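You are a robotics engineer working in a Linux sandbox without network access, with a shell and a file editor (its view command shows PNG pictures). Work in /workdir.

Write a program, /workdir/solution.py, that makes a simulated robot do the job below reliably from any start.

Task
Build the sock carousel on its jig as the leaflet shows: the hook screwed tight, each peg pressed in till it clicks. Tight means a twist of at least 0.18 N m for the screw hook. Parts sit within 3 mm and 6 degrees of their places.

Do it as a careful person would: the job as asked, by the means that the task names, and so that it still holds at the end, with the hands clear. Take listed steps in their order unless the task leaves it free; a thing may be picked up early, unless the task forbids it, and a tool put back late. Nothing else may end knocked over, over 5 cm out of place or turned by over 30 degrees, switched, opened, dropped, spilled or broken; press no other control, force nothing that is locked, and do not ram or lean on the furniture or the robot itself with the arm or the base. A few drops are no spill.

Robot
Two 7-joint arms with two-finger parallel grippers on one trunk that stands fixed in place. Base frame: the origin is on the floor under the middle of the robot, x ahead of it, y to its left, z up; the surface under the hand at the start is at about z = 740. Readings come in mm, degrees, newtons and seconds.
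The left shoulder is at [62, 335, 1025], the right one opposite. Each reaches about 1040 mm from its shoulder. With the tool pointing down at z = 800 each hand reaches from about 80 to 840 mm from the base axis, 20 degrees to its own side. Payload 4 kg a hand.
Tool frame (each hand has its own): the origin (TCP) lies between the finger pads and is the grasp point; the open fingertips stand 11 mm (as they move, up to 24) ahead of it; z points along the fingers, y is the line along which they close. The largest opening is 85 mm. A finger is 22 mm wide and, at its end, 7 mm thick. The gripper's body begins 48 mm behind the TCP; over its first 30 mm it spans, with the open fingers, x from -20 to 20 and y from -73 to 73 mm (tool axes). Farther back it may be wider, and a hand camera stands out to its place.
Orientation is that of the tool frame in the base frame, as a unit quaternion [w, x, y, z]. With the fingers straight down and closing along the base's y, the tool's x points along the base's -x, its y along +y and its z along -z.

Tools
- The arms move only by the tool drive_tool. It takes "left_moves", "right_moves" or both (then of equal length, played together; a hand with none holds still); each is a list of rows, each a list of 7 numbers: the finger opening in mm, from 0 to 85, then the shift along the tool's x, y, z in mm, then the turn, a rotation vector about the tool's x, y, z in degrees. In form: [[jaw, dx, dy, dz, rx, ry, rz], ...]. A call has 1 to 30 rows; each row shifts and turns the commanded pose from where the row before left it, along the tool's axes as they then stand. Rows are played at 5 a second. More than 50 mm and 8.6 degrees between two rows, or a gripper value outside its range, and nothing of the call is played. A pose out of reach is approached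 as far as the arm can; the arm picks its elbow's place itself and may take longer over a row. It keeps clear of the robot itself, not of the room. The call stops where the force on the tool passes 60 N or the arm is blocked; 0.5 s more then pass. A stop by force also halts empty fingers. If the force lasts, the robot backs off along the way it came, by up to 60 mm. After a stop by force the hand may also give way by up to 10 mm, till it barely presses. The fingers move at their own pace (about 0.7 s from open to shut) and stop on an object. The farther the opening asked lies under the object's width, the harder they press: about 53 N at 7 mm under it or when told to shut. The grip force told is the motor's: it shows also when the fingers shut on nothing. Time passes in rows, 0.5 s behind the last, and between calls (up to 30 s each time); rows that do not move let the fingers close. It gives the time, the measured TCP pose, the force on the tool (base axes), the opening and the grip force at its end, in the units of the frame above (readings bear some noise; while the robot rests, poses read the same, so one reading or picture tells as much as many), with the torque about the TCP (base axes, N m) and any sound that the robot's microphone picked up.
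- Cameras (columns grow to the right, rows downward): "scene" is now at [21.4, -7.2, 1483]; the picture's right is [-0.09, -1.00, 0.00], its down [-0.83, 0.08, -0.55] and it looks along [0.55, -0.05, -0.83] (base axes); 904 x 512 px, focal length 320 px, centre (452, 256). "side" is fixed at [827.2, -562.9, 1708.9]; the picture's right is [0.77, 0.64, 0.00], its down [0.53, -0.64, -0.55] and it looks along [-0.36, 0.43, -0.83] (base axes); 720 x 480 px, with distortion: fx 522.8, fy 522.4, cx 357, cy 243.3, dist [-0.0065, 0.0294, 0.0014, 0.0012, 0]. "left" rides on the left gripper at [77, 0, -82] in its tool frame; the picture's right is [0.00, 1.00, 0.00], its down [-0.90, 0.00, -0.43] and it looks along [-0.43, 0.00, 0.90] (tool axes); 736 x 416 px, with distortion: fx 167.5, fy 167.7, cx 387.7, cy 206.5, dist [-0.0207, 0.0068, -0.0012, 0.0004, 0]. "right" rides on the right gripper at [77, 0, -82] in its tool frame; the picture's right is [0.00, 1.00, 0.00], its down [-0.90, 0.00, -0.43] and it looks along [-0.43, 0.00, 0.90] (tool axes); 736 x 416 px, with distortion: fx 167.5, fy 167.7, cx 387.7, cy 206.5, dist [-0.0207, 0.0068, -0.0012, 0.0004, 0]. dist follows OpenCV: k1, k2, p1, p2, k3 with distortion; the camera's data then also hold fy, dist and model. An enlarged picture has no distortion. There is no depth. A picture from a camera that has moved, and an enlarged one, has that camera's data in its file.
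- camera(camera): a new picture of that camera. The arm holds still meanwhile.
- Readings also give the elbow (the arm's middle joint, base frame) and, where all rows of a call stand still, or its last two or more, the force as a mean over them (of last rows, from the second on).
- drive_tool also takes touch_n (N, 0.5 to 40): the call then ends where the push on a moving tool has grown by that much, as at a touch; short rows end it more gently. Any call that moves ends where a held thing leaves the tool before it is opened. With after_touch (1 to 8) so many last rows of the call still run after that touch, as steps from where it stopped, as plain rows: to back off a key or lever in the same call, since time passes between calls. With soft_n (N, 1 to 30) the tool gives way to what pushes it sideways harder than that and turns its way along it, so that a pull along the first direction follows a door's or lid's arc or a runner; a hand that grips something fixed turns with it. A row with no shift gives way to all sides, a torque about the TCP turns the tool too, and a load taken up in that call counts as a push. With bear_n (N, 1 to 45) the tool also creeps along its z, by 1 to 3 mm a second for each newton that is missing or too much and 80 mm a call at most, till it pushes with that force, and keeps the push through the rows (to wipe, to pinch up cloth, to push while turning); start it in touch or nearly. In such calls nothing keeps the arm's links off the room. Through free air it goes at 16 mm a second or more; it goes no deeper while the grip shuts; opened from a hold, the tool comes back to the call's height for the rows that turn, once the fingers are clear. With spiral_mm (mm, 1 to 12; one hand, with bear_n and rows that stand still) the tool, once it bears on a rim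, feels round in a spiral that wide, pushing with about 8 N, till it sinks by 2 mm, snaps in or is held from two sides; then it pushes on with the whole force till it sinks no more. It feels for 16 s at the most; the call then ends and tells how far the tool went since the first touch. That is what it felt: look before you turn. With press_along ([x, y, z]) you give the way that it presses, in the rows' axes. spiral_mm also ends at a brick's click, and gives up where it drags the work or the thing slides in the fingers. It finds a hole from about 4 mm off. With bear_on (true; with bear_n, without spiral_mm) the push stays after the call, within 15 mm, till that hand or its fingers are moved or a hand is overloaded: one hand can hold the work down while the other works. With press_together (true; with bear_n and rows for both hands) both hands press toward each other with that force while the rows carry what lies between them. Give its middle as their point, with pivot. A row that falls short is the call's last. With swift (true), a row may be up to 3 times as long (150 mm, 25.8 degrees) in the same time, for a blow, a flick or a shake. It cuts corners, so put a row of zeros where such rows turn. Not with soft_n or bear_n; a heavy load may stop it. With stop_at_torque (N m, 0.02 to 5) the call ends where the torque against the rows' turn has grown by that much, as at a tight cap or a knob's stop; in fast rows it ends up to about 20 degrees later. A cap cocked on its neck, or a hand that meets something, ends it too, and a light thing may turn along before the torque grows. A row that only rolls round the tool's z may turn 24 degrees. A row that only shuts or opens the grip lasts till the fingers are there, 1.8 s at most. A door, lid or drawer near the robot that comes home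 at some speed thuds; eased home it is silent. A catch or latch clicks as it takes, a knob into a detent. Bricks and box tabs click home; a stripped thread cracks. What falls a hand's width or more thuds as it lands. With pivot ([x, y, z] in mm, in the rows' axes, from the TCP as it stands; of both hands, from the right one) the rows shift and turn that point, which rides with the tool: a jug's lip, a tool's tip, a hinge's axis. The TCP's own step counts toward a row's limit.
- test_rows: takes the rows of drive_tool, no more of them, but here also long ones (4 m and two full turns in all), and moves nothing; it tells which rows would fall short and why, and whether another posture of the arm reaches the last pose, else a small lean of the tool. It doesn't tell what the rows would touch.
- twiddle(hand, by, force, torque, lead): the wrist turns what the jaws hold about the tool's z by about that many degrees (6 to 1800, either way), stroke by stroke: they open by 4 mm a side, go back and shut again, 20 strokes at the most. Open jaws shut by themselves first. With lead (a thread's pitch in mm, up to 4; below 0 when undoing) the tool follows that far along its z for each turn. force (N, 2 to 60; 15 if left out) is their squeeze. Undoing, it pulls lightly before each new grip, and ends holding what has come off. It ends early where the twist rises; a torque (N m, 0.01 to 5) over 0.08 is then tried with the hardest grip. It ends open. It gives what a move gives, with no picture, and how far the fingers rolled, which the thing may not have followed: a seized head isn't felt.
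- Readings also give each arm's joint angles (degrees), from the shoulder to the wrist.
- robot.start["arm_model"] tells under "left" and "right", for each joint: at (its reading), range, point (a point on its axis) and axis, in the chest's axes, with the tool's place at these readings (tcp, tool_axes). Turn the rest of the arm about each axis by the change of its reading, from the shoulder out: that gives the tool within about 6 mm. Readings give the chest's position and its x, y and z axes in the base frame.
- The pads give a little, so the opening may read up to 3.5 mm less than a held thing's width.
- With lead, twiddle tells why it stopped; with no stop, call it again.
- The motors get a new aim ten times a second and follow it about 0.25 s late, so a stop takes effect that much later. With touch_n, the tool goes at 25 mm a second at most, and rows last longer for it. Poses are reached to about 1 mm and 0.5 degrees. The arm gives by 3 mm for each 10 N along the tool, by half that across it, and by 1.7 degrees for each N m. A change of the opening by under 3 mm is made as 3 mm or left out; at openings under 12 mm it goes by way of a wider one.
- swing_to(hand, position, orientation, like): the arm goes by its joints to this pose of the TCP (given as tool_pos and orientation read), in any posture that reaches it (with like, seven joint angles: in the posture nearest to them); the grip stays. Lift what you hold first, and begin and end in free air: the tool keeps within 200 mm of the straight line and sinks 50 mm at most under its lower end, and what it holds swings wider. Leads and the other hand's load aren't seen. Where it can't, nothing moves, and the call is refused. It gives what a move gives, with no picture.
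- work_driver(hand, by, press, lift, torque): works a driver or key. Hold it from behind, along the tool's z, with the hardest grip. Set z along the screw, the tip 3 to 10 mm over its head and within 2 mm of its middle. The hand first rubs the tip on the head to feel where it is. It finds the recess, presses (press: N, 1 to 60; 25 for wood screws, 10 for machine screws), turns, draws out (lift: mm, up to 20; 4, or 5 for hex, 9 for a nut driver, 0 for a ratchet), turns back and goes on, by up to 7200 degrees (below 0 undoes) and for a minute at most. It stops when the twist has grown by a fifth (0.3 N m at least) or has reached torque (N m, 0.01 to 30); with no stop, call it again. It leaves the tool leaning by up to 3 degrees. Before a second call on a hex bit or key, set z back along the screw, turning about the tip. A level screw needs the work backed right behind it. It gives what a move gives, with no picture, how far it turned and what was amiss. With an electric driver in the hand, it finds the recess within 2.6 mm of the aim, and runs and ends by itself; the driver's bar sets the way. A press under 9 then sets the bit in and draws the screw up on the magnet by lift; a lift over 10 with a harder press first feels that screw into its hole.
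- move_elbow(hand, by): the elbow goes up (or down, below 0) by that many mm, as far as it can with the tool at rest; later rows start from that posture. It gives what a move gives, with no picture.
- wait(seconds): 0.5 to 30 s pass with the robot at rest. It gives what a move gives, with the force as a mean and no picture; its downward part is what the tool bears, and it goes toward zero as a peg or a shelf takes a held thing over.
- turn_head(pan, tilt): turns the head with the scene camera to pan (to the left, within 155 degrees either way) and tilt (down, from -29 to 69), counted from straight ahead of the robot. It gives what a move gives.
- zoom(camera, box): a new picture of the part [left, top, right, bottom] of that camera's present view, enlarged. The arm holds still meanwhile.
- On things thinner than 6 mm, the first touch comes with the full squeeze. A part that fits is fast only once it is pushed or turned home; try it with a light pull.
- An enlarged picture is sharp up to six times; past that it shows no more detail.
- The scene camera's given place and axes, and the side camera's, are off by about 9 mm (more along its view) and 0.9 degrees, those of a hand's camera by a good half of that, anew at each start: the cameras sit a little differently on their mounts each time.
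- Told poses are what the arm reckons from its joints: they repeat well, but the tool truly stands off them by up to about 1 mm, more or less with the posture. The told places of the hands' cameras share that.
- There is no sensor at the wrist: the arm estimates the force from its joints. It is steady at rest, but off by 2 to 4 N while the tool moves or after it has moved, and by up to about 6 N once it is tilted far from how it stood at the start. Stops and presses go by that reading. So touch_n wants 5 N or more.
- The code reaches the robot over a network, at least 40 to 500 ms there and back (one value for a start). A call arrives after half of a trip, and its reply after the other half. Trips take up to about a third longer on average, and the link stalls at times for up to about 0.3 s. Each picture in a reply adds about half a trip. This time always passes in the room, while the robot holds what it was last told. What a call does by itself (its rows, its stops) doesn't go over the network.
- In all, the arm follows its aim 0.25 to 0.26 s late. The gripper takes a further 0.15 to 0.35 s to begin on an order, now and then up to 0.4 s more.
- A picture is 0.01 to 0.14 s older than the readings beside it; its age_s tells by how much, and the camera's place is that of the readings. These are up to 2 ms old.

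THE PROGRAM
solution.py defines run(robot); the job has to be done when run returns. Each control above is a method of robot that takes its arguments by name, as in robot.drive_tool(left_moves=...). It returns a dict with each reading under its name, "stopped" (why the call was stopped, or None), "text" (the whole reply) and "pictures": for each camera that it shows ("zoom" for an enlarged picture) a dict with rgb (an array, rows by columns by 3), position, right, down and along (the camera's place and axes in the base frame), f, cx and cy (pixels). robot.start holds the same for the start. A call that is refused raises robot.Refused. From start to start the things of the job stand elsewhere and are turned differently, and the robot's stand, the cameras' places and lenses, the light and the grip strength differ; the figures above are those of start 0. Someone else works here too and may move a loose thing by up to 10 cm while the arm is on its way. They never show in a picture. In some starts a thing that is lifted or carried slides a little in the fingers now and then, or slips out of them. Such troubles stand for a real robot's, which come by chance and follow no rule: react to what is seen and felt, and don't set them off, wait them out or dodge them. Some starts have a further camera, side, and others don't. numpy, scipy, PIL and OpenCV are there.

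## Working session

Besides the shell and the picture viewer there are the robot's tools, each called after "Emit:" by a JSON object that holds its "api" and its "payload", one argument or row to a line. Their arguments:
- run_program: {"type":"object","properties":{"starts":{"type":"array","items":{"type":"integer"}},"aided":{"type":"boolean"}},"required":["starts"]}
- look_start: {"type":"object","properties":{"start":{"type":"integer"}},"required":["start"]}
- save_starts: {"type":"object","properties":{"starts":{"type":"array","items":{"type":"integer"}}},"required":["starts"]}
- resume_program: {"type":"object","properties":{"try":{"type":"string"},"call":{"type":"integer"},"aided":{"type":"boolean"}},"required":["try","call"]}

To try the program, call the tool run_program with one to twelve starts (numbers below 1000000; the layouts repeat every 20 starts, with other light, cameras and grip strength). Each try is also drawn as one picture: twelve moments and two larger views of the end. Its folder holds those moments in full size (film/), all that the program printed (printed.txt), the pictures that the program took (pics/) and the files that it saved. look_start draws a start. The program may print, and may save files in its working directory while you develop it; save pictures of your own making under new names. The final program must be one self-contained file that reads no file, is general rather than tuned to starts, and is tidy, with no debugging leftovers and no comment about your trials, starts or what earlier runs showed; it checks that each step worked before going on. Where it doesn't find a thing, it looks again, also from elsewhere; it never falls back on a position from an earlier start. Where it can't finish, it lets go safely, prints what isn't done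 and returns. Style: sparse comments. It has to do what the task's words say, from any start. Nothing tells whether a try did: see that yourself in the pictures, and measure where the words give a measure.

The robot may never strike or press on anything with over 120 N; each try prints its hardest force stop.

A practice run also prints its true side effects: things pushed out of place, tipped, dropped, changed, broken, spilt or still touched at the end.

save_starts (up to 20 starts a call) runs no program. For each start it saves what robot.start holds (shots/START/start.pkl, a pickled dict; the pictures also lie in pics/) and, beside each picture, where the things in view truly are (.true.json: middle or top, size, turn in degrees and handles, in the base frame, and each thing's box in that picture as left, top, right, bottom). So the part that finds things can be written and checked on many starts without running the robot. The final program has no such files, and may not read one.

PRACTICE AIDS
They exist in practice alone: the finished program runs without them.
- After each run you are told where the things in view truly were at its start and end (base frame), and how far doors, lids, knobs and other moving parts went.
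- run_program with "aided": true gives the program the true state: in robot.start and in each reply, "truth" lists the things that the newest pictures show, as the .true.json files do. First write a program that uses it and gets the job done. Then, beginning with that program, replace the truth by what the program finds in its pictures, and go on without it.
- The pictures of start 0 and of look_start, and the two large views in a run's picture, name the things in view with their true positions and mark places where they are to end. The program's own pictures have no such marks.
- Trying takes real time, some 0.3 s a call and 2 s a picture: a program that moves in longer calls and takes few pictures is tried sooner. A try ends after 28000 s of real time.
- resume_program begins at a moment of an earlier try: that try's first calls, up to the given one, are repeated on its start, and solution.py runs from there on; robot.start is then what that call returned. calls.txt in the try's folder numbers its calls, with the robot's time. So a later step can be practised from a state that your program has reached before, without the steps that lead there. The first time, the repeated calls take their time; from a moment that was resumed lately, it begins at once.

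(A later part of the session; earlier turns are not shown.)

```bash
cd /workdir && cat src/g_plan.py src/y_run.py work/dbg2.py
```

```text
# ---------------------------------------------------------------- planning

HOVER = 60.0    # how far over a grip the hand stops to look
BACK = 70.0     # how far the hands draw back from a part that they pass


def spare(room, tools, gap, load=np.zeros((0, 3))):
    """The least room, in mm, that the gripper and its load have to spare at these tool poses."""
    points, needs = gripper_cloud(round(gap))
    points, needs = np.vstack([points, load]), np.r_[needs, np.full(len(load), 3.0)]
    world = np.vstack([apply(T, points) for T in tools])
    gaps = np.minimum(room.clearance(world), world[:, 2] - TABLE)
    return (gaps.reshape(len(tools), -1) - needs).min()


def cheapest(options):
    """Of (cost, check, value), the value that is cheapest once its slow check is added, and that cost."""
    found, least = None, np.inf
    for cost, check, value in sorted(options, key=lambda option: option[0]):
        if cost >= least:
            break
        cost += check()
        if cost < least:
            found, least = value, cost
    return found, least


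class Stance:
    """A hand that comes from above to hold a part at a pose with a grip."""

    def __init__(self, hand, pose, grip, room, hover=HOVER):
        self.hand, self.pose, self.grip, self.room, self.hover = hand, pose, grip, room, hover
        self.tool = pose @ grip.pose
        self.above = shift(z=hover) @ self.tool
        self.jaw = min(grip.width + 20, 82)
        self.strain = np.inf
        lean = tilt(self.tool @ FLIP)
        if lean < 33:
            self.strain = max(hand.strain(self.tool), hand.strain(self.above)) + (lean / 20) ** 2 + grip.cost / 2
            self.strain += 1.5 * sum(max(apart(T, self.tool)) < 12 for T in hand.failed)

    @cached_property
    def squeeze(self):
        """A cost for want of room. It also narrows the opening where that helps."""
        width = self.grip.width
        tools = [shift(z=z) @ self.tool for z in (3, 18, 38, self.hover)]
        shut = spare(self.room, tools[:1], width)
        if shut < 0:
            return np.inf
        costs = {}
        for more, cost in ((22, 0.0), (14, 0.1), (8, 0.6)) if width else ((0, 0.0),):
            free = min(shut, spare(self.room, tools, width + more))
            costs[width + more] = cost + 2 * ramp(-free, -3.2, 0) if free >= 0 else np.inf
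            if free > 3.2:
                break
        self.jaw = min(costs, key=costs.get)
        return costs[self.jaw]


def stances(hand, poses, grips, room, hover=HOVER):
    made = (Stance(hand, pose, grip, room, hover) for pose in poses for grip in grips)
    return [stance for stance in made if stance.strain < np.inf]


def easiest(options):
    return cheapest((stance.strain, lambda s=stance: s.squeeze, stance) for stance in options)[0]


def direct(takes, gives):
    """The best of the stances for picking up that also serves for setting down, and the cost of both."""
    onward = {}
    for give in gives:
        onward.setdefault((give.hand, give.grip), []).append(give)
    return cheapest((take.strain + give.strain, lambda t=take, g=give: t.squeeze + g.squeeze, take)
                    for take in takes for give in onward.get((take.hand, take.grip), ()))


def route(hand, goal, room):
    """Poses to the goal that rise no higher than needed and keep the wrist off its stops, or None."""
    start = hand.aim
    gap = hand.gap if hand.part else max(hand.gap, hand.jaw)
    load = apply(inv(hand.hold.pose), hand.part.kind.shape.cloud) if hand.part else np.zeros((0, 3))
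    enough = min(16, spare(room, [start], gap, load), spare(room, [goal], gap, load)) - 1.5
    rolled = -hand.sign * hand.read("joint angles")[6]

    def rolls(poses):
        return np.unwrap([rolled] + [hand.posture(T)[2] for T in [start, *poses]], period=360)[1:]

    extra = min((0, 360, -360), key=lambda more: np.abs(rolls(between(start, goal, more))).max() + abs(more) / 99)
    for height in np.arange(min(start[2, 3], goal[2, 3]), TABLE + 480, 25):
        A, B = (shift(z=max(height - T[2, 3], 0)) @ T for T in (start, goal))
        poses = [hand.within_reach(T) for T in between(start, A) + between(A, B, extra) + between(B, goal)] or [goal]
        middles = [shift(*(T - U)[:3, 3] / 2) @ U for T, U in zip([start, *poses], poses)]
        if spare(room, poses + middles, gap, load) >= enough:
            return poses
    return None


def passing_jaws(hold, grip):
    """Openings with which one hand can let go and the other take hold, or None where they'd clash."""
    far = shift(z=TABLE + 1000)
    jaws = []
    for mine, other in ((hold, grip), (grip, hold)):
        room = Shape().add(gripper_shape(other.width), far @ other.pose)
        tools = [far @ mine.pose @ shift(z=-back) for back in (0, 20, 45)]
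        jaws.append(next((mine.width + more for more in (22, 12) if spare(room, tools, mine.width + more) > 0), None))
    return jaws if all(jaws) else None


def meeting(giver, hold, taker, grip, room, x):
    """The part's pose in the air at which the hands can best pass it, and the cost."""
    a, b = hold.pose[:3, 2], grip.pose[:3, 2]
    across = unit(a - b)
    up = -unit(a + b + 0.01 * hold.pose[:3, 0])
    up = unit(up - across * (up @ across))
    R = np.eye(4)
    R[:3, :3] = [taker.sign * np.cross(across, up), taker.sign * across, up]
    R = R @ shift(*-(hold.pose + grip.pose)[:3, 3] / 2)
    pitches = range(0, 360, 30) if a @ b < -0.6 else (0, 25, -25)
    options = []
    for y, z, pitch in product(range(-250, 251, 100), range(110, 380, 45), pitches):
        T = shift(x, y, TABLE + z) @ turn(y=pitch) @ R
        ways = [(hand, own.width, [T @ own.pose, T @ own.pose @ shift(z=-BACK)])
                for hand, own in ((giver, hold), (taker, grip))]
        cost = z / 150 + sum(max(map(hand.strain, tools)) + 1.5 * sum(max(apart(U, tools[0])) < 12 for U in hand.failed)
                             for hand, _, tools in ways)
        options.append((cost, lambda w=ways: 0 if all(spare(room, t, g + 22) > 25 for _, g, t in w) else np.inf, T))
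    return cheapest(options)


def run(robot):
    job = Builder(robot)
    try:
        job.build()
        print("The carousel is built.")
    except GiveUp as reason:
        print(f"Stopped: {reason}. Not done:", ", ".join(seat.kind.name for seat in job.seats if not seat.done))
    for hand in job.hands:
        job.park(hand)


# ======== development only
import pickle, time, traceback
np.set_printoptions(precision=2, suppress=True, linewidth=200)
VIEWS, FITS = [], []
def ps(T): return f"{T[:3,3]} rv{rotvec(T)}"
def dump(): pickle.dump(dict(views=VIEWS, fits=FITS, truth=TRUTH, states=STATES), open('log2.pkl', 'wb'))
NCALL = [0]
_out = open('trace.txt', 'w'); _print = print; TRUTH = []; JOB = []
def print(*a):
    _print(*a, file=_out, flush=True)
    if not str(a[0]).startswith((' ', '[')): _print(f'[{NCALL[0]}]', *a)
def _wrap():
    global fit
    z0, d0, f0 = Hand.zoom, Hand.drive, fit
    def zoom(self, middle, share):
        v = z0(self, middle, share); v.n = len(VIEWS)
        VIEWS.append(dict(png=cv2.imencode('.jpg', v.rgb, [1, 97])[1], f=v.f, centre=v.centre, told=v.told, pose=v.pose, solids=v.mask.solids, corners=v.mask.corners, side=self.side, gap=self.gap, call=NCALL[0], truth=LAST.get('truth')))
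        return v
    def drive(self, rows, **o):
        r = d0(self, rows, **o)
        if r['stopped'] or r.get('heard') or 'out of reach' in r['text']:
            print(f"      [{NCALL[0]}] t{r['t']} {self.side} {self.pose[:3,3]} F{self.read('force')} gap {self.gap} heard {r.get('heard')} {'OUT OF REACH' if 'out of reach' in r['text'] else ''} {str(r['stopped'])[:170]}")
        return r
    def fit2(views, shape, T, spread=FLAT, reaches=FINE):
        T2, s = f0(views, shape, T, spread, reaches)
        who = [f.name for f in traceback.extract_stack()[-5:-1]]
        v = views[0]
        if not {'lying', 'refine'} & set(who):
            VIEWS[v.n].update(solids=v.mask.solids, corners=v.mask.corners)
            _, p, _ = v.visible(shape, T2)
            who = [w for w in who if w not in ('match', 'best_lie', '<listcomp>', '<genexpr>')][-1]
            FITS.append(dict(view=v.n, who=who, T0=T, T=T2, share=s, px=v.project(apply(T2, p)).astype(np.float32)))
            print(f"    v{v.n} {who} {ps(inv(T) @ T2)} {s:.2f} x {v.explained(shape, T2):.2f}")
        return T2, s
    Hand.zoom, Hand.drive, fit = zoom, drive, fit2
    def traced(cls, name, after=None):
        f = getattr(cls, name)
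        def g(self, *a, **k):
            tag = ' '.join(x.side if isinstance(x, Hand) else x.kind.name + (f'#{self.seats.index(x)}' if isinstance(x, Seat) else '') if hasattr(x, 'kind') else '' for x in a)
            print(f"[{NCALL[0]}] t{LAST.get('t')} {name} {tag}")
            r = f(self, *a, **k)
            if after: after(self, r, *a)
            return r
        setattr(cls, name, g)
    traced(Bench, 'survey', lambda j, r: print('   ', [(p.kind.name, p.pose[:3, 3].round().tolist(), round(tilt(p.pose))) for p in j.loose if p.lie or tilt(p.pose) > 5], [p.kind.name[0] for p in j.loose if p.kind.shape is PEG]))
    traced(Bench, 'calibrate', lambda j, r, h: print('   mount', ps(h.mount), 'jig', ps(inv(j.jig) @ h.jig)))
    traced(Carrier, 'pick', lambda j, r, h, *a: print('    gap', h.read('finger_gap'), 'lean', round(tilt(h.pose @ FLIP)), 'posture', np.round(h.posture(h.pose)), 'j', h.read('joint angles')[5:], 'elbow', h.read('elbow')))
    traced(Builder, 'insert', lambda j, r, h, *a: print('    miss', (h.pose - r @ h.hold.pose @ h.bias)[:3, 3], 'F', h.force, 'posture', np.round(h.posture(h.pose)), 'j', h.read('joint angles')[5:], 'elbow', h.read('elbow')))
    for n in ('pass_on', 'set_down'): traced(Carrier, n)
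    traced(Builder, 'screw', lambda j, r, h, *a: print('    elbow', h.read('elbow')))
    traced(Builder, 'press')
    t0 = Builder.twist
    def twist(self, hand, angle, *a, **k):
        r = t0(self, hand, angle, *a, **k)
        if angle > 0: print(f"      twist {angle:.0f} {hand.pose[:3,3]} F{hand.force} Tz {hand.read('torque')[2]} j7 {hand.read('joint angles')[6]} gap {hand.read('finger_gap')} elbow {hand.read('elbow')}")
        return r
    Builder.twist = twist
_wrap()
LAST = {}
REL = {}
def tpose(r, side):
    w, x, y, z = r[side + '_orientation']; T = shift(*r[side + '_tool_pos']); T[:3, :3] = Rotation.from_quat([x, y, z, w]).as_matrix(); return T
def watch(r, name):
    TRUTH.append(dict(call=NCALL[0], t=r.get('t'), left=tpose(r, 'left'), right=tpose(r, 'right'), gaps=(r['left_finger_gap'], r['right_finger_gap']), truth=r['truth']))
    for h in JOB[0].hands:
        if not h.part: REL.pop(h.side, None); continue
        key = {'hub': 'carousel hub', 'arm': 'carousel arm', 'cover': 'hub cover', 'hook': 'screw hook'}.get(h.part.kind.name, h.part.kind.name.split()[0])
        T = tpose(r, h.side)
        c = [t for t in r['truth'] if t['name'].startswith(key)]
        if not c: continue
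        e = apply(T @ inv(h.hold.pose), (h.part.kind.shape.cloud.min(0) + h.part.kind.shape.cloud.max(0)) / 2)
        t = min(c, key=lambda t: np.linalg.norm(e - t['centre'])); q = apply(inv(T), t['centre'])
        if h.side in REL and np.linalg.norm(q - REL[h.side]) > 2.2: print(f"      TRUTH [{NCALL[0]}] {h.side} {t['name']} in hand {REL[h.side]} -> {q} at {t['centre']} tilt {t['tilt']} gap {r[h.side + '_finger_gap']}"); REL[h.side] = q
        REL.setdefault(h.side, q)
STATES = {}
def _kn(k): return next(n for n in KINDS if KINDS[n] is k)
def _pp(p): return p and (_kn(p.kind), p.pose, p.kind.lies.index(p.lie) if p.lie else None)
def state(j):
    return pickle.loads(pickle.dumps(dict(jig=j.jig, rest=j.rest, leaflet=j.leaflet, seats=[(s.filled, s.done, s.place) for s in j.seats], loose=[_pp(p) for p in j.loose],
        hands=[dict(mount=h.mount, bias=h.bias, jig=h.jig, jaw=h.jaw, part=_pp(h.part), hold=h.part and (h.hold.pose, h.hold.width), lens={k: h.lens[k] for k in ('f', 'cx', 'cy')}) for h in j.hands])))
for _n in ('advance', 'recover', 'insert'):
    def _w(f):
        def g(self, *a): STATES[NCALL[0]] = state(self); return f(self, *a)
        return g
    setattr(Builder, _n, _w(getattr(Builder, _n)))
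_init = Bench.__init__
def _i(self, robot): _init(self, robot); JOB.append(self)
Bench.__init__ = _i
class Spy:
    def __init__(self, robot): self._r = robot; self.start = robot.start; self.Refused = robot.Refused
    def __getattr__(self, name):
        f = getattr(self._r, name)
        def g(**k):
            r = f(**k); NCALL[0] += 1
            LAST.update({x: r[x] for x in ('t', 'truth') if x in r})
            if 'truth' in r and 'left_tool_pos' in r and JOB: watch(r, name)
            if name == 'test_rows' and 'would fall short' in r['text']: print('      TEST', r['text'][:260].replace('\n', ' '))
            return r
        return g
_run = run
def run(robot):
    t = time.time()
    try: _run(Spy(robot))
    finally: dump(); print(f'real {time.time() - t:.0f}s robot {LAST.get("t")} calls {NCALL[0]} views {len(VIEWS)}')
```

```bash
cd /workdir && cat src/h_job.py
```

```text
# ---------------------------------------------------------------- the job

class GiveUp(Exception):
    """The job can't be finished."""


class Bench:
    """What stands on the table, and moves among it."""

    def __init__(self, robot):
        self.robot = robot
        self.hands = [Hand(robot, "left"), Hand(robot, "right")]
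        self.jig = self.rest = self.leaflet = None
        self.seats = carousel()
        self.loose = []

    def other(self, hand):
        return self.hands[hand is self.hands[0]]

    def holder(self):
        return next((hand for hand in self.hands if hand.part), None)

    def built(self, jig, without=None):
        s = Shape().add(JIG, jig, False)
        for seat in self.seats:
            if seat.filled and seat is not without:
                s.add(seat.kind.shape, jig @ seat.place, False)
        return s

    def room(self, hand, without=None):
        """All that stands on the table but one part or seat."""
        jig = self.jig if hand.jig is None else hand.jig
        s = Shape() if jig is None else self.built(jig, without)
        things = [(part.kind.shape, part.pose) for part in self.loose if part is not without]
        for shape, T in [(REST, self.rest), (LEAFLET, self.leaflet), *things]:
            if T is not None:
                s.add(shape, T, False)
        return s

    def travel(self, hand, goal, *onward, alone=True):
        """Goes to the goal; False, with no move, where that or the poses after it can't be reached."""
        other = self.other(hand)
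        if alone:
            self.park(other)
        poses = route(hand, goal, self.room(hand).add(gripper_shape(other.gap), other.pose))
        if poses is None or not hand.can([*poses, *onward]):
            return False
        if not hand.go(*poses):
            raise Mishap(f"the {hand.side} hand was stopped on its way")
        hand.aim = hand.pose
        return True

    def park(self, hand):
        goal = downward(300, 470 * hand.sign, 1060, 180 + 30 * hand.sign)
        if np.linalg.norm((hand.pose - goal)[:3, 3]) > 30 and not self.travel(hand, goal, alone=False):
            raise Mishap(f"the {hand.side} hand can't get out of the way")

    def overhead(self, stations):
        """Pictures straight down from high over the table."""
        views = []
        for hand in self.hands:
            for x, y in stations:
                poses = [downward(x, y * hand.sign, 1080, yaw) for yaw in (90, -90)]
                pose = min(poses, key=lambda T: apart(T, hand.pose)[1] + 20 * hand.strain(T))
                if self.travel(hand, pose, alone=False):
                    views.append(hand.zoom((hand.lens["cx"], 0), 0.6))
        return views

    def calibrate(self, hand):
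        """Finds how the hand's camera truly sits, from pictures of the jig from all sides."""
        room, middle, views = self.room(hand), self.jig[:3, 3] + (0, 0, 50), []
        outward = np.degrees(np.arctan2(*(middle - hand.shoulder)[1::-1]))
        sense = np.sign(hand.posture(hand.pose)[2]) or 1
        for roll, lean in zip(np.linspace(140, -140, 7) * sense, (18, -15, 15, -20, 0, 20, -15)):
            for share in (1, 0.5, 0, -0.5):
                T = shift(*middle) @ turn(z=outward + 180 + roll) @ turn(y=lean * share) @ FLIP @ CAMERA
                T = hand.within_reach(shift(*middle - T[:3, 3]) @ T @ shift(z=-250) @ inv(CAMERA))
                if spare(room, [T], 85) > 20 and hand.posture(T)[1] < 112 and self.travel(hand, T):
                    views.append(hand.look(apply(self.jig, JIG.cloud), 15))
                    views[-1].mask.add(REST, self.rest)
                    break

        def stage(v):
            hand.mount, hand.jig = nudge(v[:6]), self.jig @ nudge(v[6:])
            return [(view, JIG, hand.jig) for view in views]

        spread = (5, 5, 7, 0.6, 0.6, 0.6, 12, 12, 3, 0.2, 0.2, 3)
        if len(views) < 4 or solve(stage, spread, (12, 10, 8, 6, 4, 3, 2, 1.5, 1, 0.7, 0.7))[1] < 0.35:
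            hand.mount, hand.jig = np.eye(4), None
            raise Mishap(f"the {hand.side} camera doesn't show the jig clearly")

    def survey(self):
        """Finds the jig, the rest, the leaflet and the loose parts, looking from more places while one is missing."""
        views = []
        for stations in (((480, 80), (480, 380)), ((620, 250), (320, 250)), ((650, 420), (300, 420))):
            views += self.overhead(stations)
            if self.find_stands(Survey(views)):
                for hand in self.hands[::-1]:
                    if hand.jig is None:
                        self.calibrate(hand)
                if self.find_parts(Survey(views)):
                    return
        if any(hand.jig is None for hand in self.hands):
            raise Mishap("the jig, the peg rest or the leaflet isn't seen")

    def find_stands(self, survey):
        jig = survey.jig() if self.hands[0].jig is None else self.hands[0].jig
        if jig is None:
            return False
        self.jig = shift(*jig[:2, 3], TABLE) @ turn(z=45 + wrap(heading(jig) - 45, 90))
        survey.known = self.built(self.jig)
        rest, leaflet = survey.rest(), survey.leaflet()
        self.rest = self.rest if rest is None else rest
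        self.leaflet = self.leaflet if leaflet is None else leaflet
        return self.rest is not None and self.leaflet is not None

    def find_parts(self, survey):
        """True where all the parts that are still needed are found."""
        self.find_stands(survey)
        wanted = [seat.kind for seat in self.seats if not seat.filled]
        self.loose = survey.pegs(self.rest)
        survey.known.add(REST, self.rest).add(LEAFLET, self.leaflet)
        for part in self.loose + [hand.part for hand in self.hands if hand.part]:
            if part.kind in wanted:
                wanted.remove(part.kind)
        lying = survey.lying(wanted)
        self.loose += lying
        return len(lying) == len(wanted)


class Carrier(Bench):
    """Picks parts up, passes them from hand to hand and sets them down."""

    def seat_stances(self, hand, seat, grips):
        goals = [hand.jig @ seat.place @ turn(z=a) for a in seat.kind.turns]
        return stances(hand, goals, grips, self.room(hand), seat.kind.entry + 14)

    def best_pass(self, giver, hold, gives):
        """The other hand's grip, the openings and the part's pose for passing it on, and the cost."""
        taker, room = self.other(giver), self.room(giver)
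        by_grip = {}
        for give in gives:
            if give.hand is taker:
                by_grip.setdefault(give.grip, []).append(give)
        best, least = None, np.inf
        for grip, options in by_grip.items():
            jaws = passing_jaws(hold, grip)
            if jaws and easiest(options):
                pose, cost = meeting(giver, hold, taker, grip, room, max(self.jig[0, 3] - 60, 400))
                if cost + grip.cost < least:
                    best, least = (grip, jaws, pose), cost + grip.cost
        return best, least

    def takes(self, part, more=Shape()):
        return [take for hand in self.hands
                for take in stances(hand, [part.pose], part.kind.grips, self.room(hand, part).add(more))]

    def gives(self, seat):
        return [give for hand in self.hands for give in self.seat_stances(hand, seat, seat.kind.grips)]

    def plan_pick(self, seat, parts):
        """The part to pick up for the seat and the stance for it, leaving suitable parts for its like."""
        parts = parts or [part for part in self.loose if part.kind is seat.kind]
        seats = [seat] + [s for s in self.seats if s.kind is seat.kind and not s.filled and s is not seat]
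        takes, gives = [self.takes(part) for part in parts], [self.gives(s) for s in seats[:len(parts)]]
        costs = [[min(direct(mine, ends)[1], 12) for mine in takes] for ends in gives]
        first = linear_sum_assignment(costs)[1][0] if parts else None
        for k in sorted(range(len(parts)), key=lambda k: k != first):
            take = direct(takes[k], gives[0])[0] or self.indirect(takes[k], gives[0])
            if take:
                return parts[k], take
        raise Mishap(f"no {seat.kind.name} is seen where a hand can get at it")

    def indirect(self, takes, gives):
        """The best pick for passing the part to the other hand, or else for setting it down elsewhere."""
        def passing(take):
            return take.squeeze + (take.squeeze < np.inf and self.best_pass(take.hand, take.grip, gives)[1] / 4)
        return cheapest((take.strain + 0.25, partial(passing, take), take) for take in takes)[0] or easiest(takes)

    def fetch(self, plan):
        """Picks up the part that plan() names, planning anew if it lies otherwise than thought."""
        for _ in range(8):
            part, take = plan()
            if take is None:
                break
            hand, expected = take.hand, part.pose
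            hand.jaw = take.jaw
            if not self.travel(hand, take.above, take.tool):
                hand.failed.append(take.tool)
                continue
            self.sight(hand, part)
            if max(apart(expected, part.pose)) < 8:
                self.pick(hand, part, take.grip)
                return hand
        raise Mishap(f"the {part.kind.name} can't be reached")

    def set_down(self, hand):
        """Lays the held part on a free spot of the table, within reach of both hands if there is one."""
        part, room = hand.part, self.room(hand)
        spots = np.array([apply(self.jig @ turn(z=-45), (x, y, 8)) for x in range(-40, 160, 45)
                          for y in range(-450, 451, 45)])
        needed = np.ptp(part.kind.shape.cloud, axis=0).max() / 2 + 35
        free = room.clearance(spots, needed + 40) - needed
        options = []
        for (x, y, _), width in zip(spots[free > 0], free[free > 0]):
            far = max(np.hypot(*(h.shoulder[:2] - (x, y))) for h in self.hands)
            for lie, yaw in product(part.kind.lies, range(0, 360, 30)):
                pose = shift(x, y, hand.jig[2, 3]) @ turn(z=yaw) @ lie.pose
                for stance in stances(hand, [pose], [hand.hold], room):
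                    cost = stance.strain + 4 * ramp(far, 600, 850) - width / 40
                    options.append((cost, lambda s=stance: s.squeeze, (stance, lie)))
        found, _ = cheapest(options)
        if found is None or not self.travel(hand, found[0].above, found[0].tool):
            raise GiveUp(f"there is no way to set the {part.kind.name} down")
        stance, part.lie = found
        hand.go(shift(z=-3) @ stance.tool @ hand.bias, step=4, touch_n=6)
        hand.release(stance.jaw)
        part.pose = stance.pose
        self.loose.append(part)
        hand.rise(HOVER)

    def make_way(self):
        """Moves parts that the carousel's arms would hem in while they can still be reached."""
        arms = Shape()
        for seat in self.seats:
            if seat.kind.shape is ARM and not seat.filled:
                arms.add(ARM, self.jig @ seat.place, False)
        for part in [part for part in self.loose if part.lie and arms.solids]:
            if not easiest(self.takes(part, arms)) and easiest(self.takes(part)):
                self.set_down(self.fetch(lambda: (part, easiest(self.takes(part)))))

    def sight(self, hand, part):
        """Looks closely at a loose part and corrects its pose."""
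        kind = part.kind
        shape = HEAD if kind.shape is PEG and not part.lie else kind.shape
        view = hand.look(apply(part.pose, shape.cloud), 14)
        view.mask.add(self.room(hand, part))
        if part.lie:
            ground = part.pose @ inv(part.lie.pose)
            ground[2, 3] = hand.jig[2, 3]
            score, part.lie, ground = best_lie([view], kind.lies, ground, (8, 6, *FINE))
            part.pose = ground @ part.lie.pose
        else:
            score, part.pose = match([view], shape, part.pose, (10, 10, 1.5, 0, 0, 10))
        if score < 0.2 or not view.coloured(shape, part.pose, kind.colour):
            raise Mishap(f"the {kind.name} isn't where it was")

    def pick(self, hand, part, grip):
        tool = part.pose @ grip.pose @ hand.bias
        hand.go(shift(z=HOVER - 8) @ tool)
        hand.go(tool, step=8, touch_n=8)
        if (hand.pose - tool)[2, 3] > 3:
            hand.failed.append(tool)
            raise Mishap(f"the fingers met something on the way to the {part.kind.name}")
        expected = part.pose
        self.sight(hand, part)
        if max(apart(expected, part.pose)) > 6:
            raise Mishap(f"the {part.kind.name} has moved")
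        self.loose.remove(part)
        hand.take(part, Grip(grip.pose, grip.width))
        if abs(hand.gap - grip.width) > 4:
            hand.release(grip.width + 22 if grip.width < 60 else 85)
            raise Mishap(f"the fingers didn't shut squarely on the {part.kind.name}")
        if not hand.rise(max(HOVER, part.kind.entry + 25)):
            raise Mishap(f"the {part.kind.name} didn't come up")

    def check_held(self, hand):
        """Measures how the part sits in the fingers."""
        hand.check_hold()
        kind = hand.part.kind
        held = Shape().add(kind.shape, inv(hand.hold.pose))
        view = hand.look(apply(hand.pose, held.cloud), 12)
        score, T = match([view], held, view.tool, (3, 1, 3, 1, 4, 2), FINE)
        if score < 0.15:
            raise Mishap(f"the {kind.name} isn't seen clearly in the fingers")
        hand.hold.pose = hand.hold.pose @ inv(T) @ view.tool

    def pass_on(self, giver, seat):
        """Gives the part to the other hand, in a grip that suits the seat. False where there is none."""
        taker, part = self.other(giver), giver.part
        self.check_held(giver)
        plan, _ = self.best_pass(giver, giver.hold, self.seat_stances(taker, seat, seat.kind.grips))
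        if plan is None:
            return False
        grip, (opening, taker.jaw), pose = plan
        for hand, tool, back in ((giver, pose @ giver.hold.pose, 0), (taker, pose @ grip.pose, BACK)):
            if not self.travel(hand, tool @ shift(z=-back), tool @ shift(z=back - BACK), alone=hand is giver):
                hand.failed.append(tool)
                raise Mishap(f"the hands can't meet to pass the {part.kind.name}")
        self.check_held(giver)
        pose = giver.pose @ inv(giver.bias) @ inv(giver.hold.pose)
        view = taker.look(apply(pose, part.kind.shape.cloud))
        view.mask.add(gripper_shape(giver.gap), giver.pose)
        pose, share = fit([view], part.kind.shape, pose, (2, 2, 2, 1, 1, 1))
        tool = pose @ grip.pose @ taker.bias
        if share < 0.25 or not taker.go(tool @ shift(z=10 - BACK)) or not taker.go(tool, step=6, touch_n=8):
            taker.go(tool @ shift(z=-BACK), step=10)
            raise Mishap(f"the {taker.side} hand can't take the {part.kind.name}")
        giver.check_hold()
        taker.take(part, Grip(grip.pose, grip.width))
        giver.release(opening)
        giver.go(giver.aim @ shift(z=-BACK), step=12)
        self.park(giver)
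        return True


class Builder(Carrier):
    """Builds the parts in."""

    def locate(self, hand, seat, goal):
        """Corrects the goal by a look at what carries the seat."""
        base = seat.base
        shape, T = (base.kind.shape, hand.jig @ base.place) if base else (JIG, hand.jig)
        view = hand.look(apply(T, shape.cloud))
        if base:
            view.mask.add(self.built(hand.jig, base))
        if hand.part:
            view.mask.add(hand.part.kind.shape, view.tool @ inv(hand.hold.pose), False)
        if len(view.visible(shape, T)[0]) < 40:
            return goal
        found, share = fit([view], shape, T, (2, 2, 0, 0, 0, 0 if shape is COVER else 3))
        if share < 0.25:
            raise Mishap(f"the place for the {seat.kind.name} doesn't look as it should")
        if seat.kind.shape is ARM:
            pin = apply(goal, (-66, 0, 0))
            return shift(*apply(found @ inv(T), pin) - pin) @ goal
        return found @ inv(T) @ goal

    def insert(self, hand, seat, stance):
        """Lowers the held part into the seat, trying a little to each side where it catches."""
        kind = seat.kind
        if not self.travel(hand, stance.above, stance.tool):
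            hand.failed.append(stance.tool)
            raise Mishap(f"the place for the {kind.name} can't be reached that way")
        hand.clicked = False
        for dx, dy in ((0, 0), (0, 0), (0, 0.8), (0, -0.8), (0.8, 0), (-0.8, 0)):
            self.check_held(hand)
            goal = self.locate(hand, seat, stance.pose)
            tool = goal @ shift(dx, dy) @ hand.hold.pose @ hand.bias
            hand.go(shift(z=stance.hover) @ tool @ inv(hand.pose) @ hand.aim, step=10)
            hand.settle(shift(z=kind.entry + 2) @ tool)
            hand.go(shift(z=-kind.entry - (3 if kind.shape is PEG else 5)) @ hand.aim,
                    step=max(1.5, kind.entry / 27), touch_n=7)
            height = (hand.pose - tool)[2, 3]
            if height < 2.5 or kind.shape is HOOK:
                return goal
            hand.rise(stance.hover - height, 6)
            hand.aim = hand.pose
        raise Mishap(f"the {kind.name} doesn't go in")

    def inspect(self, hand, seat, goal):
        """Whether the part sits in the seat."""
        kind = seat.kind
        shape = HEAD if kind.shape is PEG else kind.shape
        view = hand.look(apply(goal, shape.cloud))
        view.mask.add(self.built(hand.jig, seat))
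        score, T = match([view], shape, goal, (2, 2, 2, 1.5, 1.5, 0 if shape is COVER else 3))
        off = np.linalg.norm(apply(T, shape.cloud) - apply(goal, shape.cloud), axis=1).max()
        return score > 0.2 and off < 4 and view.coloured(shape, T, kind.colour)

    def fill(self, seat, parts=None):
        hand = self.holder() or self.fetch(partial(self.plan_pick, seat, parts))
        options = self.seat_stances(hand, seat, [hand.hold])
        if seat.kind.shape is HOOK:
            options = [stance for stance in options if 115 < hand.posture(stance.tool)[2] < 150]
        stance = easiest(options)
        if stance is None:
            if not self.pass_on(hand, seat):
                self.set_down(hand)
            return
        goal = self.insert(hand, seat, stance)
        if seat.kind.shape is HOOK:
            self.screw(hand, seat)
            return
        hand.release(stance.jaw)
        seat.filled, seat.done = True, seat.kind.shape is not PEG or hand.clicked
        hand.rise(45)
        if not self.inspect(hand, seat, goal):
            seat.filled = seat.done = False
            raise Mishap(f"the {seat.kind.name} doesn't sit in its place")

    def twist(self, hand, angle, drop=0.0, **options):
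        """Rolls the tool about its axis; clockwise from above is positive."""
        start, n = hand.aim, int(np.ceil(abs(angle) / (12 if options else 22.5)))
        return hand.go(*[start @ shift(z=drop * k / n) @ turn(z=angle * k / n) for k in range(1, n + 1)],
                       spin=24, **options)

    def regrip(self, hand, low):
        """Takes the hook's ring anew, by half turns, with the wrist's roll just above `low`."""
        part, hold = hand.part, hand.hold
        back = (hand.posture(hand.aim)[2] - low) // 180 * 180
        if back:
            hand.release(62)
            self.twist(hand, back)
            hand.take(part, hold)

    def tighten(self, hand):
        """Tightens the snug hook with the hub in the middle of its play on the key.

        Turning back drags the hub to one end of the play; a push keeps it in the middle afterward.
        """
        self.regrip(hand, -115)
        self.twist(hand, -78)
        self.twist(hand, 3.8)
        hand.pause()
        slack = hand.read("torque")[2]
        if not (hand.go(hand.aim @ shift(z=9), step=3) and self.twist(hand, 40)):
            return False
        for _ in range(18):
            if not self.twist(hand, 4):
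                return False
            hand.pause()
            if hand.read("torque")[2] - slack > 0.55:
                return True
        hand.rise(9)
        return False

    def screw(self, hand, seat):
        """Screws the hook, which the hand holds on the stud, down till it is tight."""
        hand.go(hand.aim @ shift(z=4.5), step=1.5)
        self.twist(hand, hand.posture(hand.aim)[2] + 95, 3)
        seat.filled = True
        for _ in range(22):
            self.regrip(hand, -20)
            if not self.twist(hand, hand.posture(hand.aim)[2] + 95, 0.7, stop_at_torque=0.3) and self.tighten(hand):
                seat.done = True
                break
        seat.place = shift(z=seat.place[2, 3]) @ turn(z=heading(inv(hand.jig) @ hand.pose @ inv(hand.hold.pose)))
        hand.aim = hand.pose
        hand.release(40)
        hand.rise(70)
        if not seat.done:
            raise GiveUp("hook")

    def press(self, seats):
        """Presses pegs home with shut fingertips. Of two, each hand holds the carousel down for the other."""
        options = [[stance for hand in self.hands
                    for stance in stances(hand, [hand.jig @ seat.place], THUMBS, self.room(hand, seat), 25)]
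                   for seat in seats]
        chosen, _ = cheapest((sum(s.strain for s in group), lambda g=group: crowding(g), group)
                             for group in product(*options) if len({s.hand for s in group}) == len(group))
        if chosen is None:
            raise GiveUp(f"a {seats[0].kind.name} can't be reached to press it")
        tools = []
        for seat, stance in zip(seats, chosen):
            hand = stance.hand
            hand.jaw = 0.0
            if not self.travel(hand, stance.above, stance.tool, alone=not tools):
                hand.failed.append(stance.tool)
                raise Mishap(f"the {seat.kind.name} can't be pressed that way")
            tools.append(self.locate(hand, seat, stance.pose) @ stance.grip.pose @ hand.bias)
        hands = [stance.hand for stance in chosen]
        for hand, tool in zip(hands, tools):
            hand.go(shift(z=5) @ tool @ inv(hand.pose) @ hand.aim, step=6)
            hand.pause()
            hand.clicked = False
        free = [hand.force for hand in hands]
        self.together(hands, -10)
        for hand, seat, zero in zip(hands, seats, free):
            rest = hand.aim
            while not (seat.done or hand.clicked):
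                hand.pause()
                push = hand.force - zero
                if push[2] > 48 or not hand.go(shift(*np.clip(push[:2] / 5, -1, 1), -3) @ hand.aim) \
                        or (rest - hand.aim)[2, 3] > 45:
                    break
            seat.done |= hand.clicked
            hand.go(rest, step=5)
        self.together(hands, 40)
        if not all(seat.done for seat in seats):
            raise Mishap(f"a {seats[0].kind.name} didn't click")

    def together(self, hands, height):
        """Moves the hands up or down at once."""
        moves = {}
        for hand in hands:
            moves[f"{hand.side}_moves"], aims = hand.rows([shift(z=height * k / 6) @ hand.aim for k in range(1, 7)])
            hand.aim = aims[-1]
        reply = self.robot.drive_tool(**moves)
        for hand in hands:
            hand.reply = reply
            hand.clicked |= "snap" in str(reply.get("heard"))

    def advance(self):
        """Takes the next step of the leaflet, the seats farthest from the pegs' hand first."""
        kind = next(seat.kind for seat in self.seats if not seat.done)
        shoulder = self.hands[int(self.rest[1, 3] < self.jig[1, 3])].shoulder
        todo = sorted((seat for seat in self.seats if seat.kind is kind and not seat.done),
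                      key=lambda seat: -np.linalg.norm((self.jig @ seat.place)[:3, 3] - shoulder))
        empty = [seat for seat in todo if not seat.filled]
        if kind.shape is not PEG:
            self.fill((empty or todo)[0])
        elif empty:
            self.fill_slot(todo, empty)
        elif kind is KINDS["red"]:
            self.press(todo[:1])
        else:
            alike = [seat for seat in self.seats if seat.kind is kind]
            self.press([todo[0], min(alike, key=lambda seat: seat.place[:2, 3] @ todo[0].place[:2, 3])])

    def fill_slot(self, todo, empty):
        """A peg for a slot that is hard to serve goes by way of a near one, where the other hand takes it."""
        def cost(parts, seat):
            return direct([take for part in parts for take in self.takes(part)], self.gives(seat))[1]

        holder = self.holder()
        if holder:
            served = (seat for seat in empty if easiest(self.seat_stances(holder, seat, [holder.hold])))
            return self.fill(next(served, empty[0]))
        far, pegs = empty[0], [part for part in self.loose if part.kind is empty[0].kind]
        straight = cost(pegs, far)
        for near in todo[:todo.index(far):-1] if straight > 3 else ():
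            part = Part(near.kind, self.jig @ near.place)
            was, near.filled = near.filled, False
            if cost([part], far) < straight - 1:
                if was:
                    self.loose.append(part)
                    return self.fill(far, [part])
                if cost(pegs, near) < 3:
                    return self.fill(near)
            near.filled = was
        return self.fill(far)

    def recover(self):
        for hand in self.hands:
            hand.aim = hand.pose
            if not hand.part:
                if hand.pose[2, 3] < 960:
                    hand.go(hand.within_reach(shift(z=HOVER) @ hand.aim), step=10)
                hand.grip(85)
        self.survey()

    def build(self):
        lost, mishaps = True, 0
        while not all(seat.done for seat in self.seats):
            try:
                if lost:
                    self.recover()
                    lost = False
                    if not self.holder():
                        self.make_way()
                self.advance()
            except Mishap as mishap:
                print(f"Looking again: {mishap}.")
                lost, mishaps = True, mishaps + 1
                if mishaps > 5:
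                    raise GiveUp("too much went wrong") from mishap


def crowding(group):
    """A cost for want of room, with the hands in these stances at once."""
    if len(group) == 2 and spare(Shape().add(gripper_shape(0), group[0].tool), [group[1].tool], 0) < 25:
        return np.inf
    return sum(stance.squeeze for stance in group)
```

```bash
cd /workdir && ls runs | tail -30 && cat work/tk.py work/sv.py work/tr.py work/st.py work/t6.py | head -220; nproc; free -g
```

```text
020_start7
020_start8
020_start9
021_start10
021_start11
021_start12
021_start13
021_start14
021_start15
021_start16
021_start17
021_start18
021_start19
022_start0
023_start0
024_start0
025_start0
026_start0
027_start0
028_start0
029_start0
030_start0
031_start1
031_start2
031_start3
031_start4
031_start5
031_start6
031_start7
031_start8
import sys,glob,pickle,json,os
for f in sorted(glob.glob('/workdir/src/[a-y]_*.py')): exec(compile(open(f).read(),f,'exec'))
np.set_printoptions(precision=2, suppress=True, linewidth=200)
def draw(view,items,sc=1.0,reach=None):
    im=cv2.resize(view.rgb[:,:,::-1],None,fx=sc,fy=sc,interpolation=cv2.INTER_CUBIC).copy()
    for shape,T in items:
        _,p,t=view.visible(shape,T)
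        for u in view.project(apply(T,p)):
            cv2.circle(im,tuple(np.round(((u+.5)*sc-.5)*16).astype(int)),12,(255,0,255),-1,cv2.LINE_AA,4)
    return im
def tile(ims,cols,out,sc=1):
    H=max(i.shape[0] for i in ims);W=max(i.shape[1] for i in ims)
    rows=(len(ims)+cols-1)//cols
    M=np.zeros((rows*H,cols*W,3),np.uint8)
    for k,i in enumerate(ims): M[k//cols*H:k//cols*H+i.shape[0],k%cols*W:k%cols*W+i.shape[1]]=i
    if sc!=1: M=cv2.resize(M,None,fx=sc,fy=sc,interpolation=cv2.INTER_AREA)
    cv2.imwrite(out,M)
def ps(T): return f"{T[:3,3]} rv{rotvec(T)}"
def fitdims(build,dims,free,stage,nv,spread,reaches):
    """stage(v)-> list of (view,T); joint fit of dims"""
    dims=dict(dims); v=np.zeros(nv); spread=np.r_[spread,np.full(len(free),3.)]
    for reach in reaches:
        sh=build(**dims); pairs=[]
        for view,T in stage(v):
            idx,p,t=view.visible(sh,T)
            pairs.append((idx,apply(inv(T),view.eye),*view.find_edges(apply(T,p),t@T[:3,:3].T,reach)))
        weight=np.concatenate([p[-1] for p in pairs])
        def mis(u,s): return np.concatenate([((view.project(apply(T,s.edges(eye)[0][idx]))-px)*n).sum(1) for (view,T),(idx,eye,px,n,_) in zip(stage(u),pairs)])
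        m=mis(v,sh); J=[(mis(v+.01*e,sh)-m)/.01 for e in np.eye(nv)]
        for k in free:
            for eps in (1e-4,-1e-4):
                s2=build(**{**dims,k:dims[k]+eps})
                if len(s2.points)==len(sh.points) and len(s2.cores)==len(sh.cores): break
            J.append((mis(v,s2)-m)/eps)
        J=np.stack(J,1); left=m
        for soft in (reach,reach/2,reach/4,reach/4):
            w=weight/(1+(left/soft)**2)**2/.25
            st=-np.linalg.solve(J.T@(J*w[:,None])+np.diag(spread**-2.),J.T@(w*m)+np.r_[v,np.zeros(len(free))]/spread**2); left=m+J@st
        v=v+st[:nv]
        for k,x in zip(free,st[nv:]): dims[k]+=x
    stage(v)
    print('median miss',np.median(np.abs(left[weight>.3])),'share',np.mean((weight>.15)&(np.abs(left)<.4)))
    print({k:round(float(x),2) for k,x in dims.items()})
    return v,dims
class FH:
    def __init__(self,mount=np.eye(4)): self.mount=mount
def mkview(e):
    C=e['told']; rgb=e['rgb'] if 'rgb' in e else cv2.imdecode(e['png'],1)
    v=View(dict(rgb=rgb,f=e['f'],cx=e['centre'][0]+.5,cy=e['centre'][1]+.5,right=C[:3,0],down=C[:3,1],along=C[:3,2],position=C[:3,3]),FH(inv(C)@e['pose']))
    v.mask.solids=list(e['solids']); v.mask.corners=list(e.get('corners',[])); v.mask=v.mask if 'corners' in e else Shape().add(gripper_shape(85,False),v.tool); v.e=e; v.tag=e.get('tag'); return v
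def load(path): return [mkview(e) for e in pickle.load(open(path,'rb'))]
# usage: sv.py run v1 v2 ... : show views with their fits
exec(open('/workdir/work/tk.py').read())
run=glob.glob(f'/workdir/runs/{sys.argv[1]}*')[0]
L=pickle.load(open(run+'/log2.pkl','rb'))
ims=[]
for a in sys.argv[2:]:
    n=int(a.rstrip('r')); e=L['views'][n]; im=cv2.imdecode(e['png'],1)[:,:,::-1].copy()
    fs=[f for f in L['fits'] if f['view']==n]
    if fs and not a.endswith('r'):
        f=max(fs,key=lambda f:f['share'])
        for u in f['px']: cv2.circle(im,tuple(np.round(u*16).astype(int)),12,(255,0,255),-1,cv2.LINE_AA,4)
        cv2.putText(im,f"{f['who']} {f['share']:.2f}",(60,20),0,.6,(0,0,255),2)
    cv2.putText(im,str(n),(5,20),0,.6,(0,0,255),2)
    ims.append(im)
tile(ims,1 if len(ims)==1 else 2 if len(ims)<=6 else 3,'/workdir/work/o.png',1 if len(ims)<=6 else .75)
# usage: tr.py run name c0 c1 [side]
import pickle,sys,glob,numpy as np
run=glob.glob(f'/workdir/runs/{sys.argv[1]}*')[0]
L=pickle.load(open(run+'/log2.pkl','rb')); side=sys.argv[5] if len(sys.argv)>5 else 'right'
for e in L['truth']:
    if int(sys.argv[3])<=e['call']<=int(sys.argv[4]):
        c=[t for t in e['truth'] if sys.argv[2] in t['name']]; p=e[side][:3,3]
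        c.sort(key=lambda t:np.linalg.norm(p-t['centre']))
        print(e['call'],e['t'],p,e['gaps'][side=='right'],[(t['centre'],t['yaw'],t['tilt']) for t in c[:1]])
import re,sys,glob,collections,numpy as np
D=collections.defaultdict(list)
for f in sorted(glob.glob(f'/workdir/runs/{sys.argv[1]}*/trace.txt')):
    L=open(f).read().split('\n'); kind=None; best={}
    for i,l in enumerate(L):
        m=re.match(r'\[\d+\] t\S+ (pick|insert|pass_on|press) ?(\w+)? ?(\w+)?',l)
        if m: kind=m.group(3) or 'press'
        m=re.match(r'    v(\d+) (\w+) .* ([\d.]+) x ([\d.]+)$',l)
        if m:
            k=kind
            if m.group(2)=='sight':
                nx=[re.match(r'\[\d+\] t\S+ pick \w+ (\w+)',x) for x in L[i:i+6]]; nx=[x for x in nx if x]
                if nx: k=nx[0].group(1)
            key=(int(m.group(1)),m.group(2),k); s,e=float(m.group(3)),float(m.group(4))
            if s*e>=best.get(key,(0,0))[0]*best.get(key,(0,0))[1]: best[key]=(s,e)
    for (v,w,k),x in best.items(): D[w,'peg' if k in('red','yellow') else k].append(x)
for k,v in sorted(D.items(),key=str):
    v=np.array(v); print(k,len(v),'share',np.percentile(v[:,0],[0,5,50]).round(2),'expl',np.percentile(v[:,1],[0,5,50]).round(2),'prod',np.sort(v.prod(1))[:4].round(2))
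import sys,time; sys.path.insert(0,'work')
from tk import *
class FR:
    def __init__(s,k): s.start=pickle.load(open(f'shots/{k}/start.pkl','rb'))
W={}
for s in map(int,sys.argv[1:]) if len(sys.argv)>1 else range(20):
    vs=load(glob.glob(f'runs/02[01]_start{s}/log.pkl')[0]); job=Builder(FR(s)); t0=time.time()
    S=lambda:Survey([vs[k] for k in (0,1,4,5)])
    ok=job.find_stands(S()); 
    for h in job.hands: h.jig=job.jig
    ok2=job.find_parts(S()); W[s]=(job.jig,job.rest,job.leaflet,[(p.kind.name,p.pose,p.lie and p.kind.lies.index(p.lie)) for p in job.loose])
    out=[]; t1=time.time()
    def fill(seat,parts=None):
        try: plan=job.plan_pick(seat,parts)
        except Mishap: plan=None
        seat.filled=True; seat.done=seat.kind.shape is not PEG
        if plan is None: out.append(f'{seat.kind.name}:NONE'); return
        part,take=plan; job.loose.remove(part); h=take.hand
        g=easiest(job_stances(h,seat,[take.grip]))
        if g is None:
            seat.filled=False; p,c=job.best_pass(h,take.grip,job.seat_stances(job.other(h),seat,seat.kind.grips)); seat.filled=True
            out.append(f'{seat.kind.name[:3]}:{h.side[0]}{take.strain+take.squeeze:.1f}>'+(f'pass{c:.1f}@{p[2][1,3]:.0f},{p[2][2,3]:.0f}' if p else 'RELAY'))
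        else: out.append(f'{seat.kind.name[:3]}:{h.side[0]}{take.strain+take.squeeze:.1f}+{g.strain+g.squeeze:.1f}'+(f'^{tilt(take.tool@FLIP):.0f}' if tilt(take.tool@FLIP)>3 else ''))
    def job_stances(h,seat,g):
        seat.filled=False; r=job.seat_stances(h,seat,g); seat.filled=True; return r
    def press(seats):
        options=[[st for h in job.hands for st in stances(h,[h.jig@seat.place],THUMBS,job.room(h,seat),25)] for seat in seats]
        ch,c=cheapest((sum(s.strain for s in g),lambda g=g:crowding(g),g) for g in product(*options) if len({s.hand for s in g})==len(g))
        if c>.7: out.append(f'P{c:.1f}')
        for x in seats: x.done=True
    job.fill=fill; job.press=press
    job.fetch=lambda plan:out.append('MOVE '+plan()[0].kind.name+str(round(plan()[1].strain+plan()[1].squeeze,1))); job.set_down=lambda h:0; job.make_way()
    while not all(x.done for x in job.seats): job.advance()
    print(s,ok,ok2,f'{t1-t0:.0f}s {time.time()-t1:.0f}s',' '.join(out).replace('0.0','0'),flush=True)
if len(sys.argv)==1: pickle.dump(W,open('work/worlds.pkl','wb'))
2
               total        used        free      shared  buff/cache   available
Mem:               3           0           3           0           0           3
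Swap:              0           0           0
```

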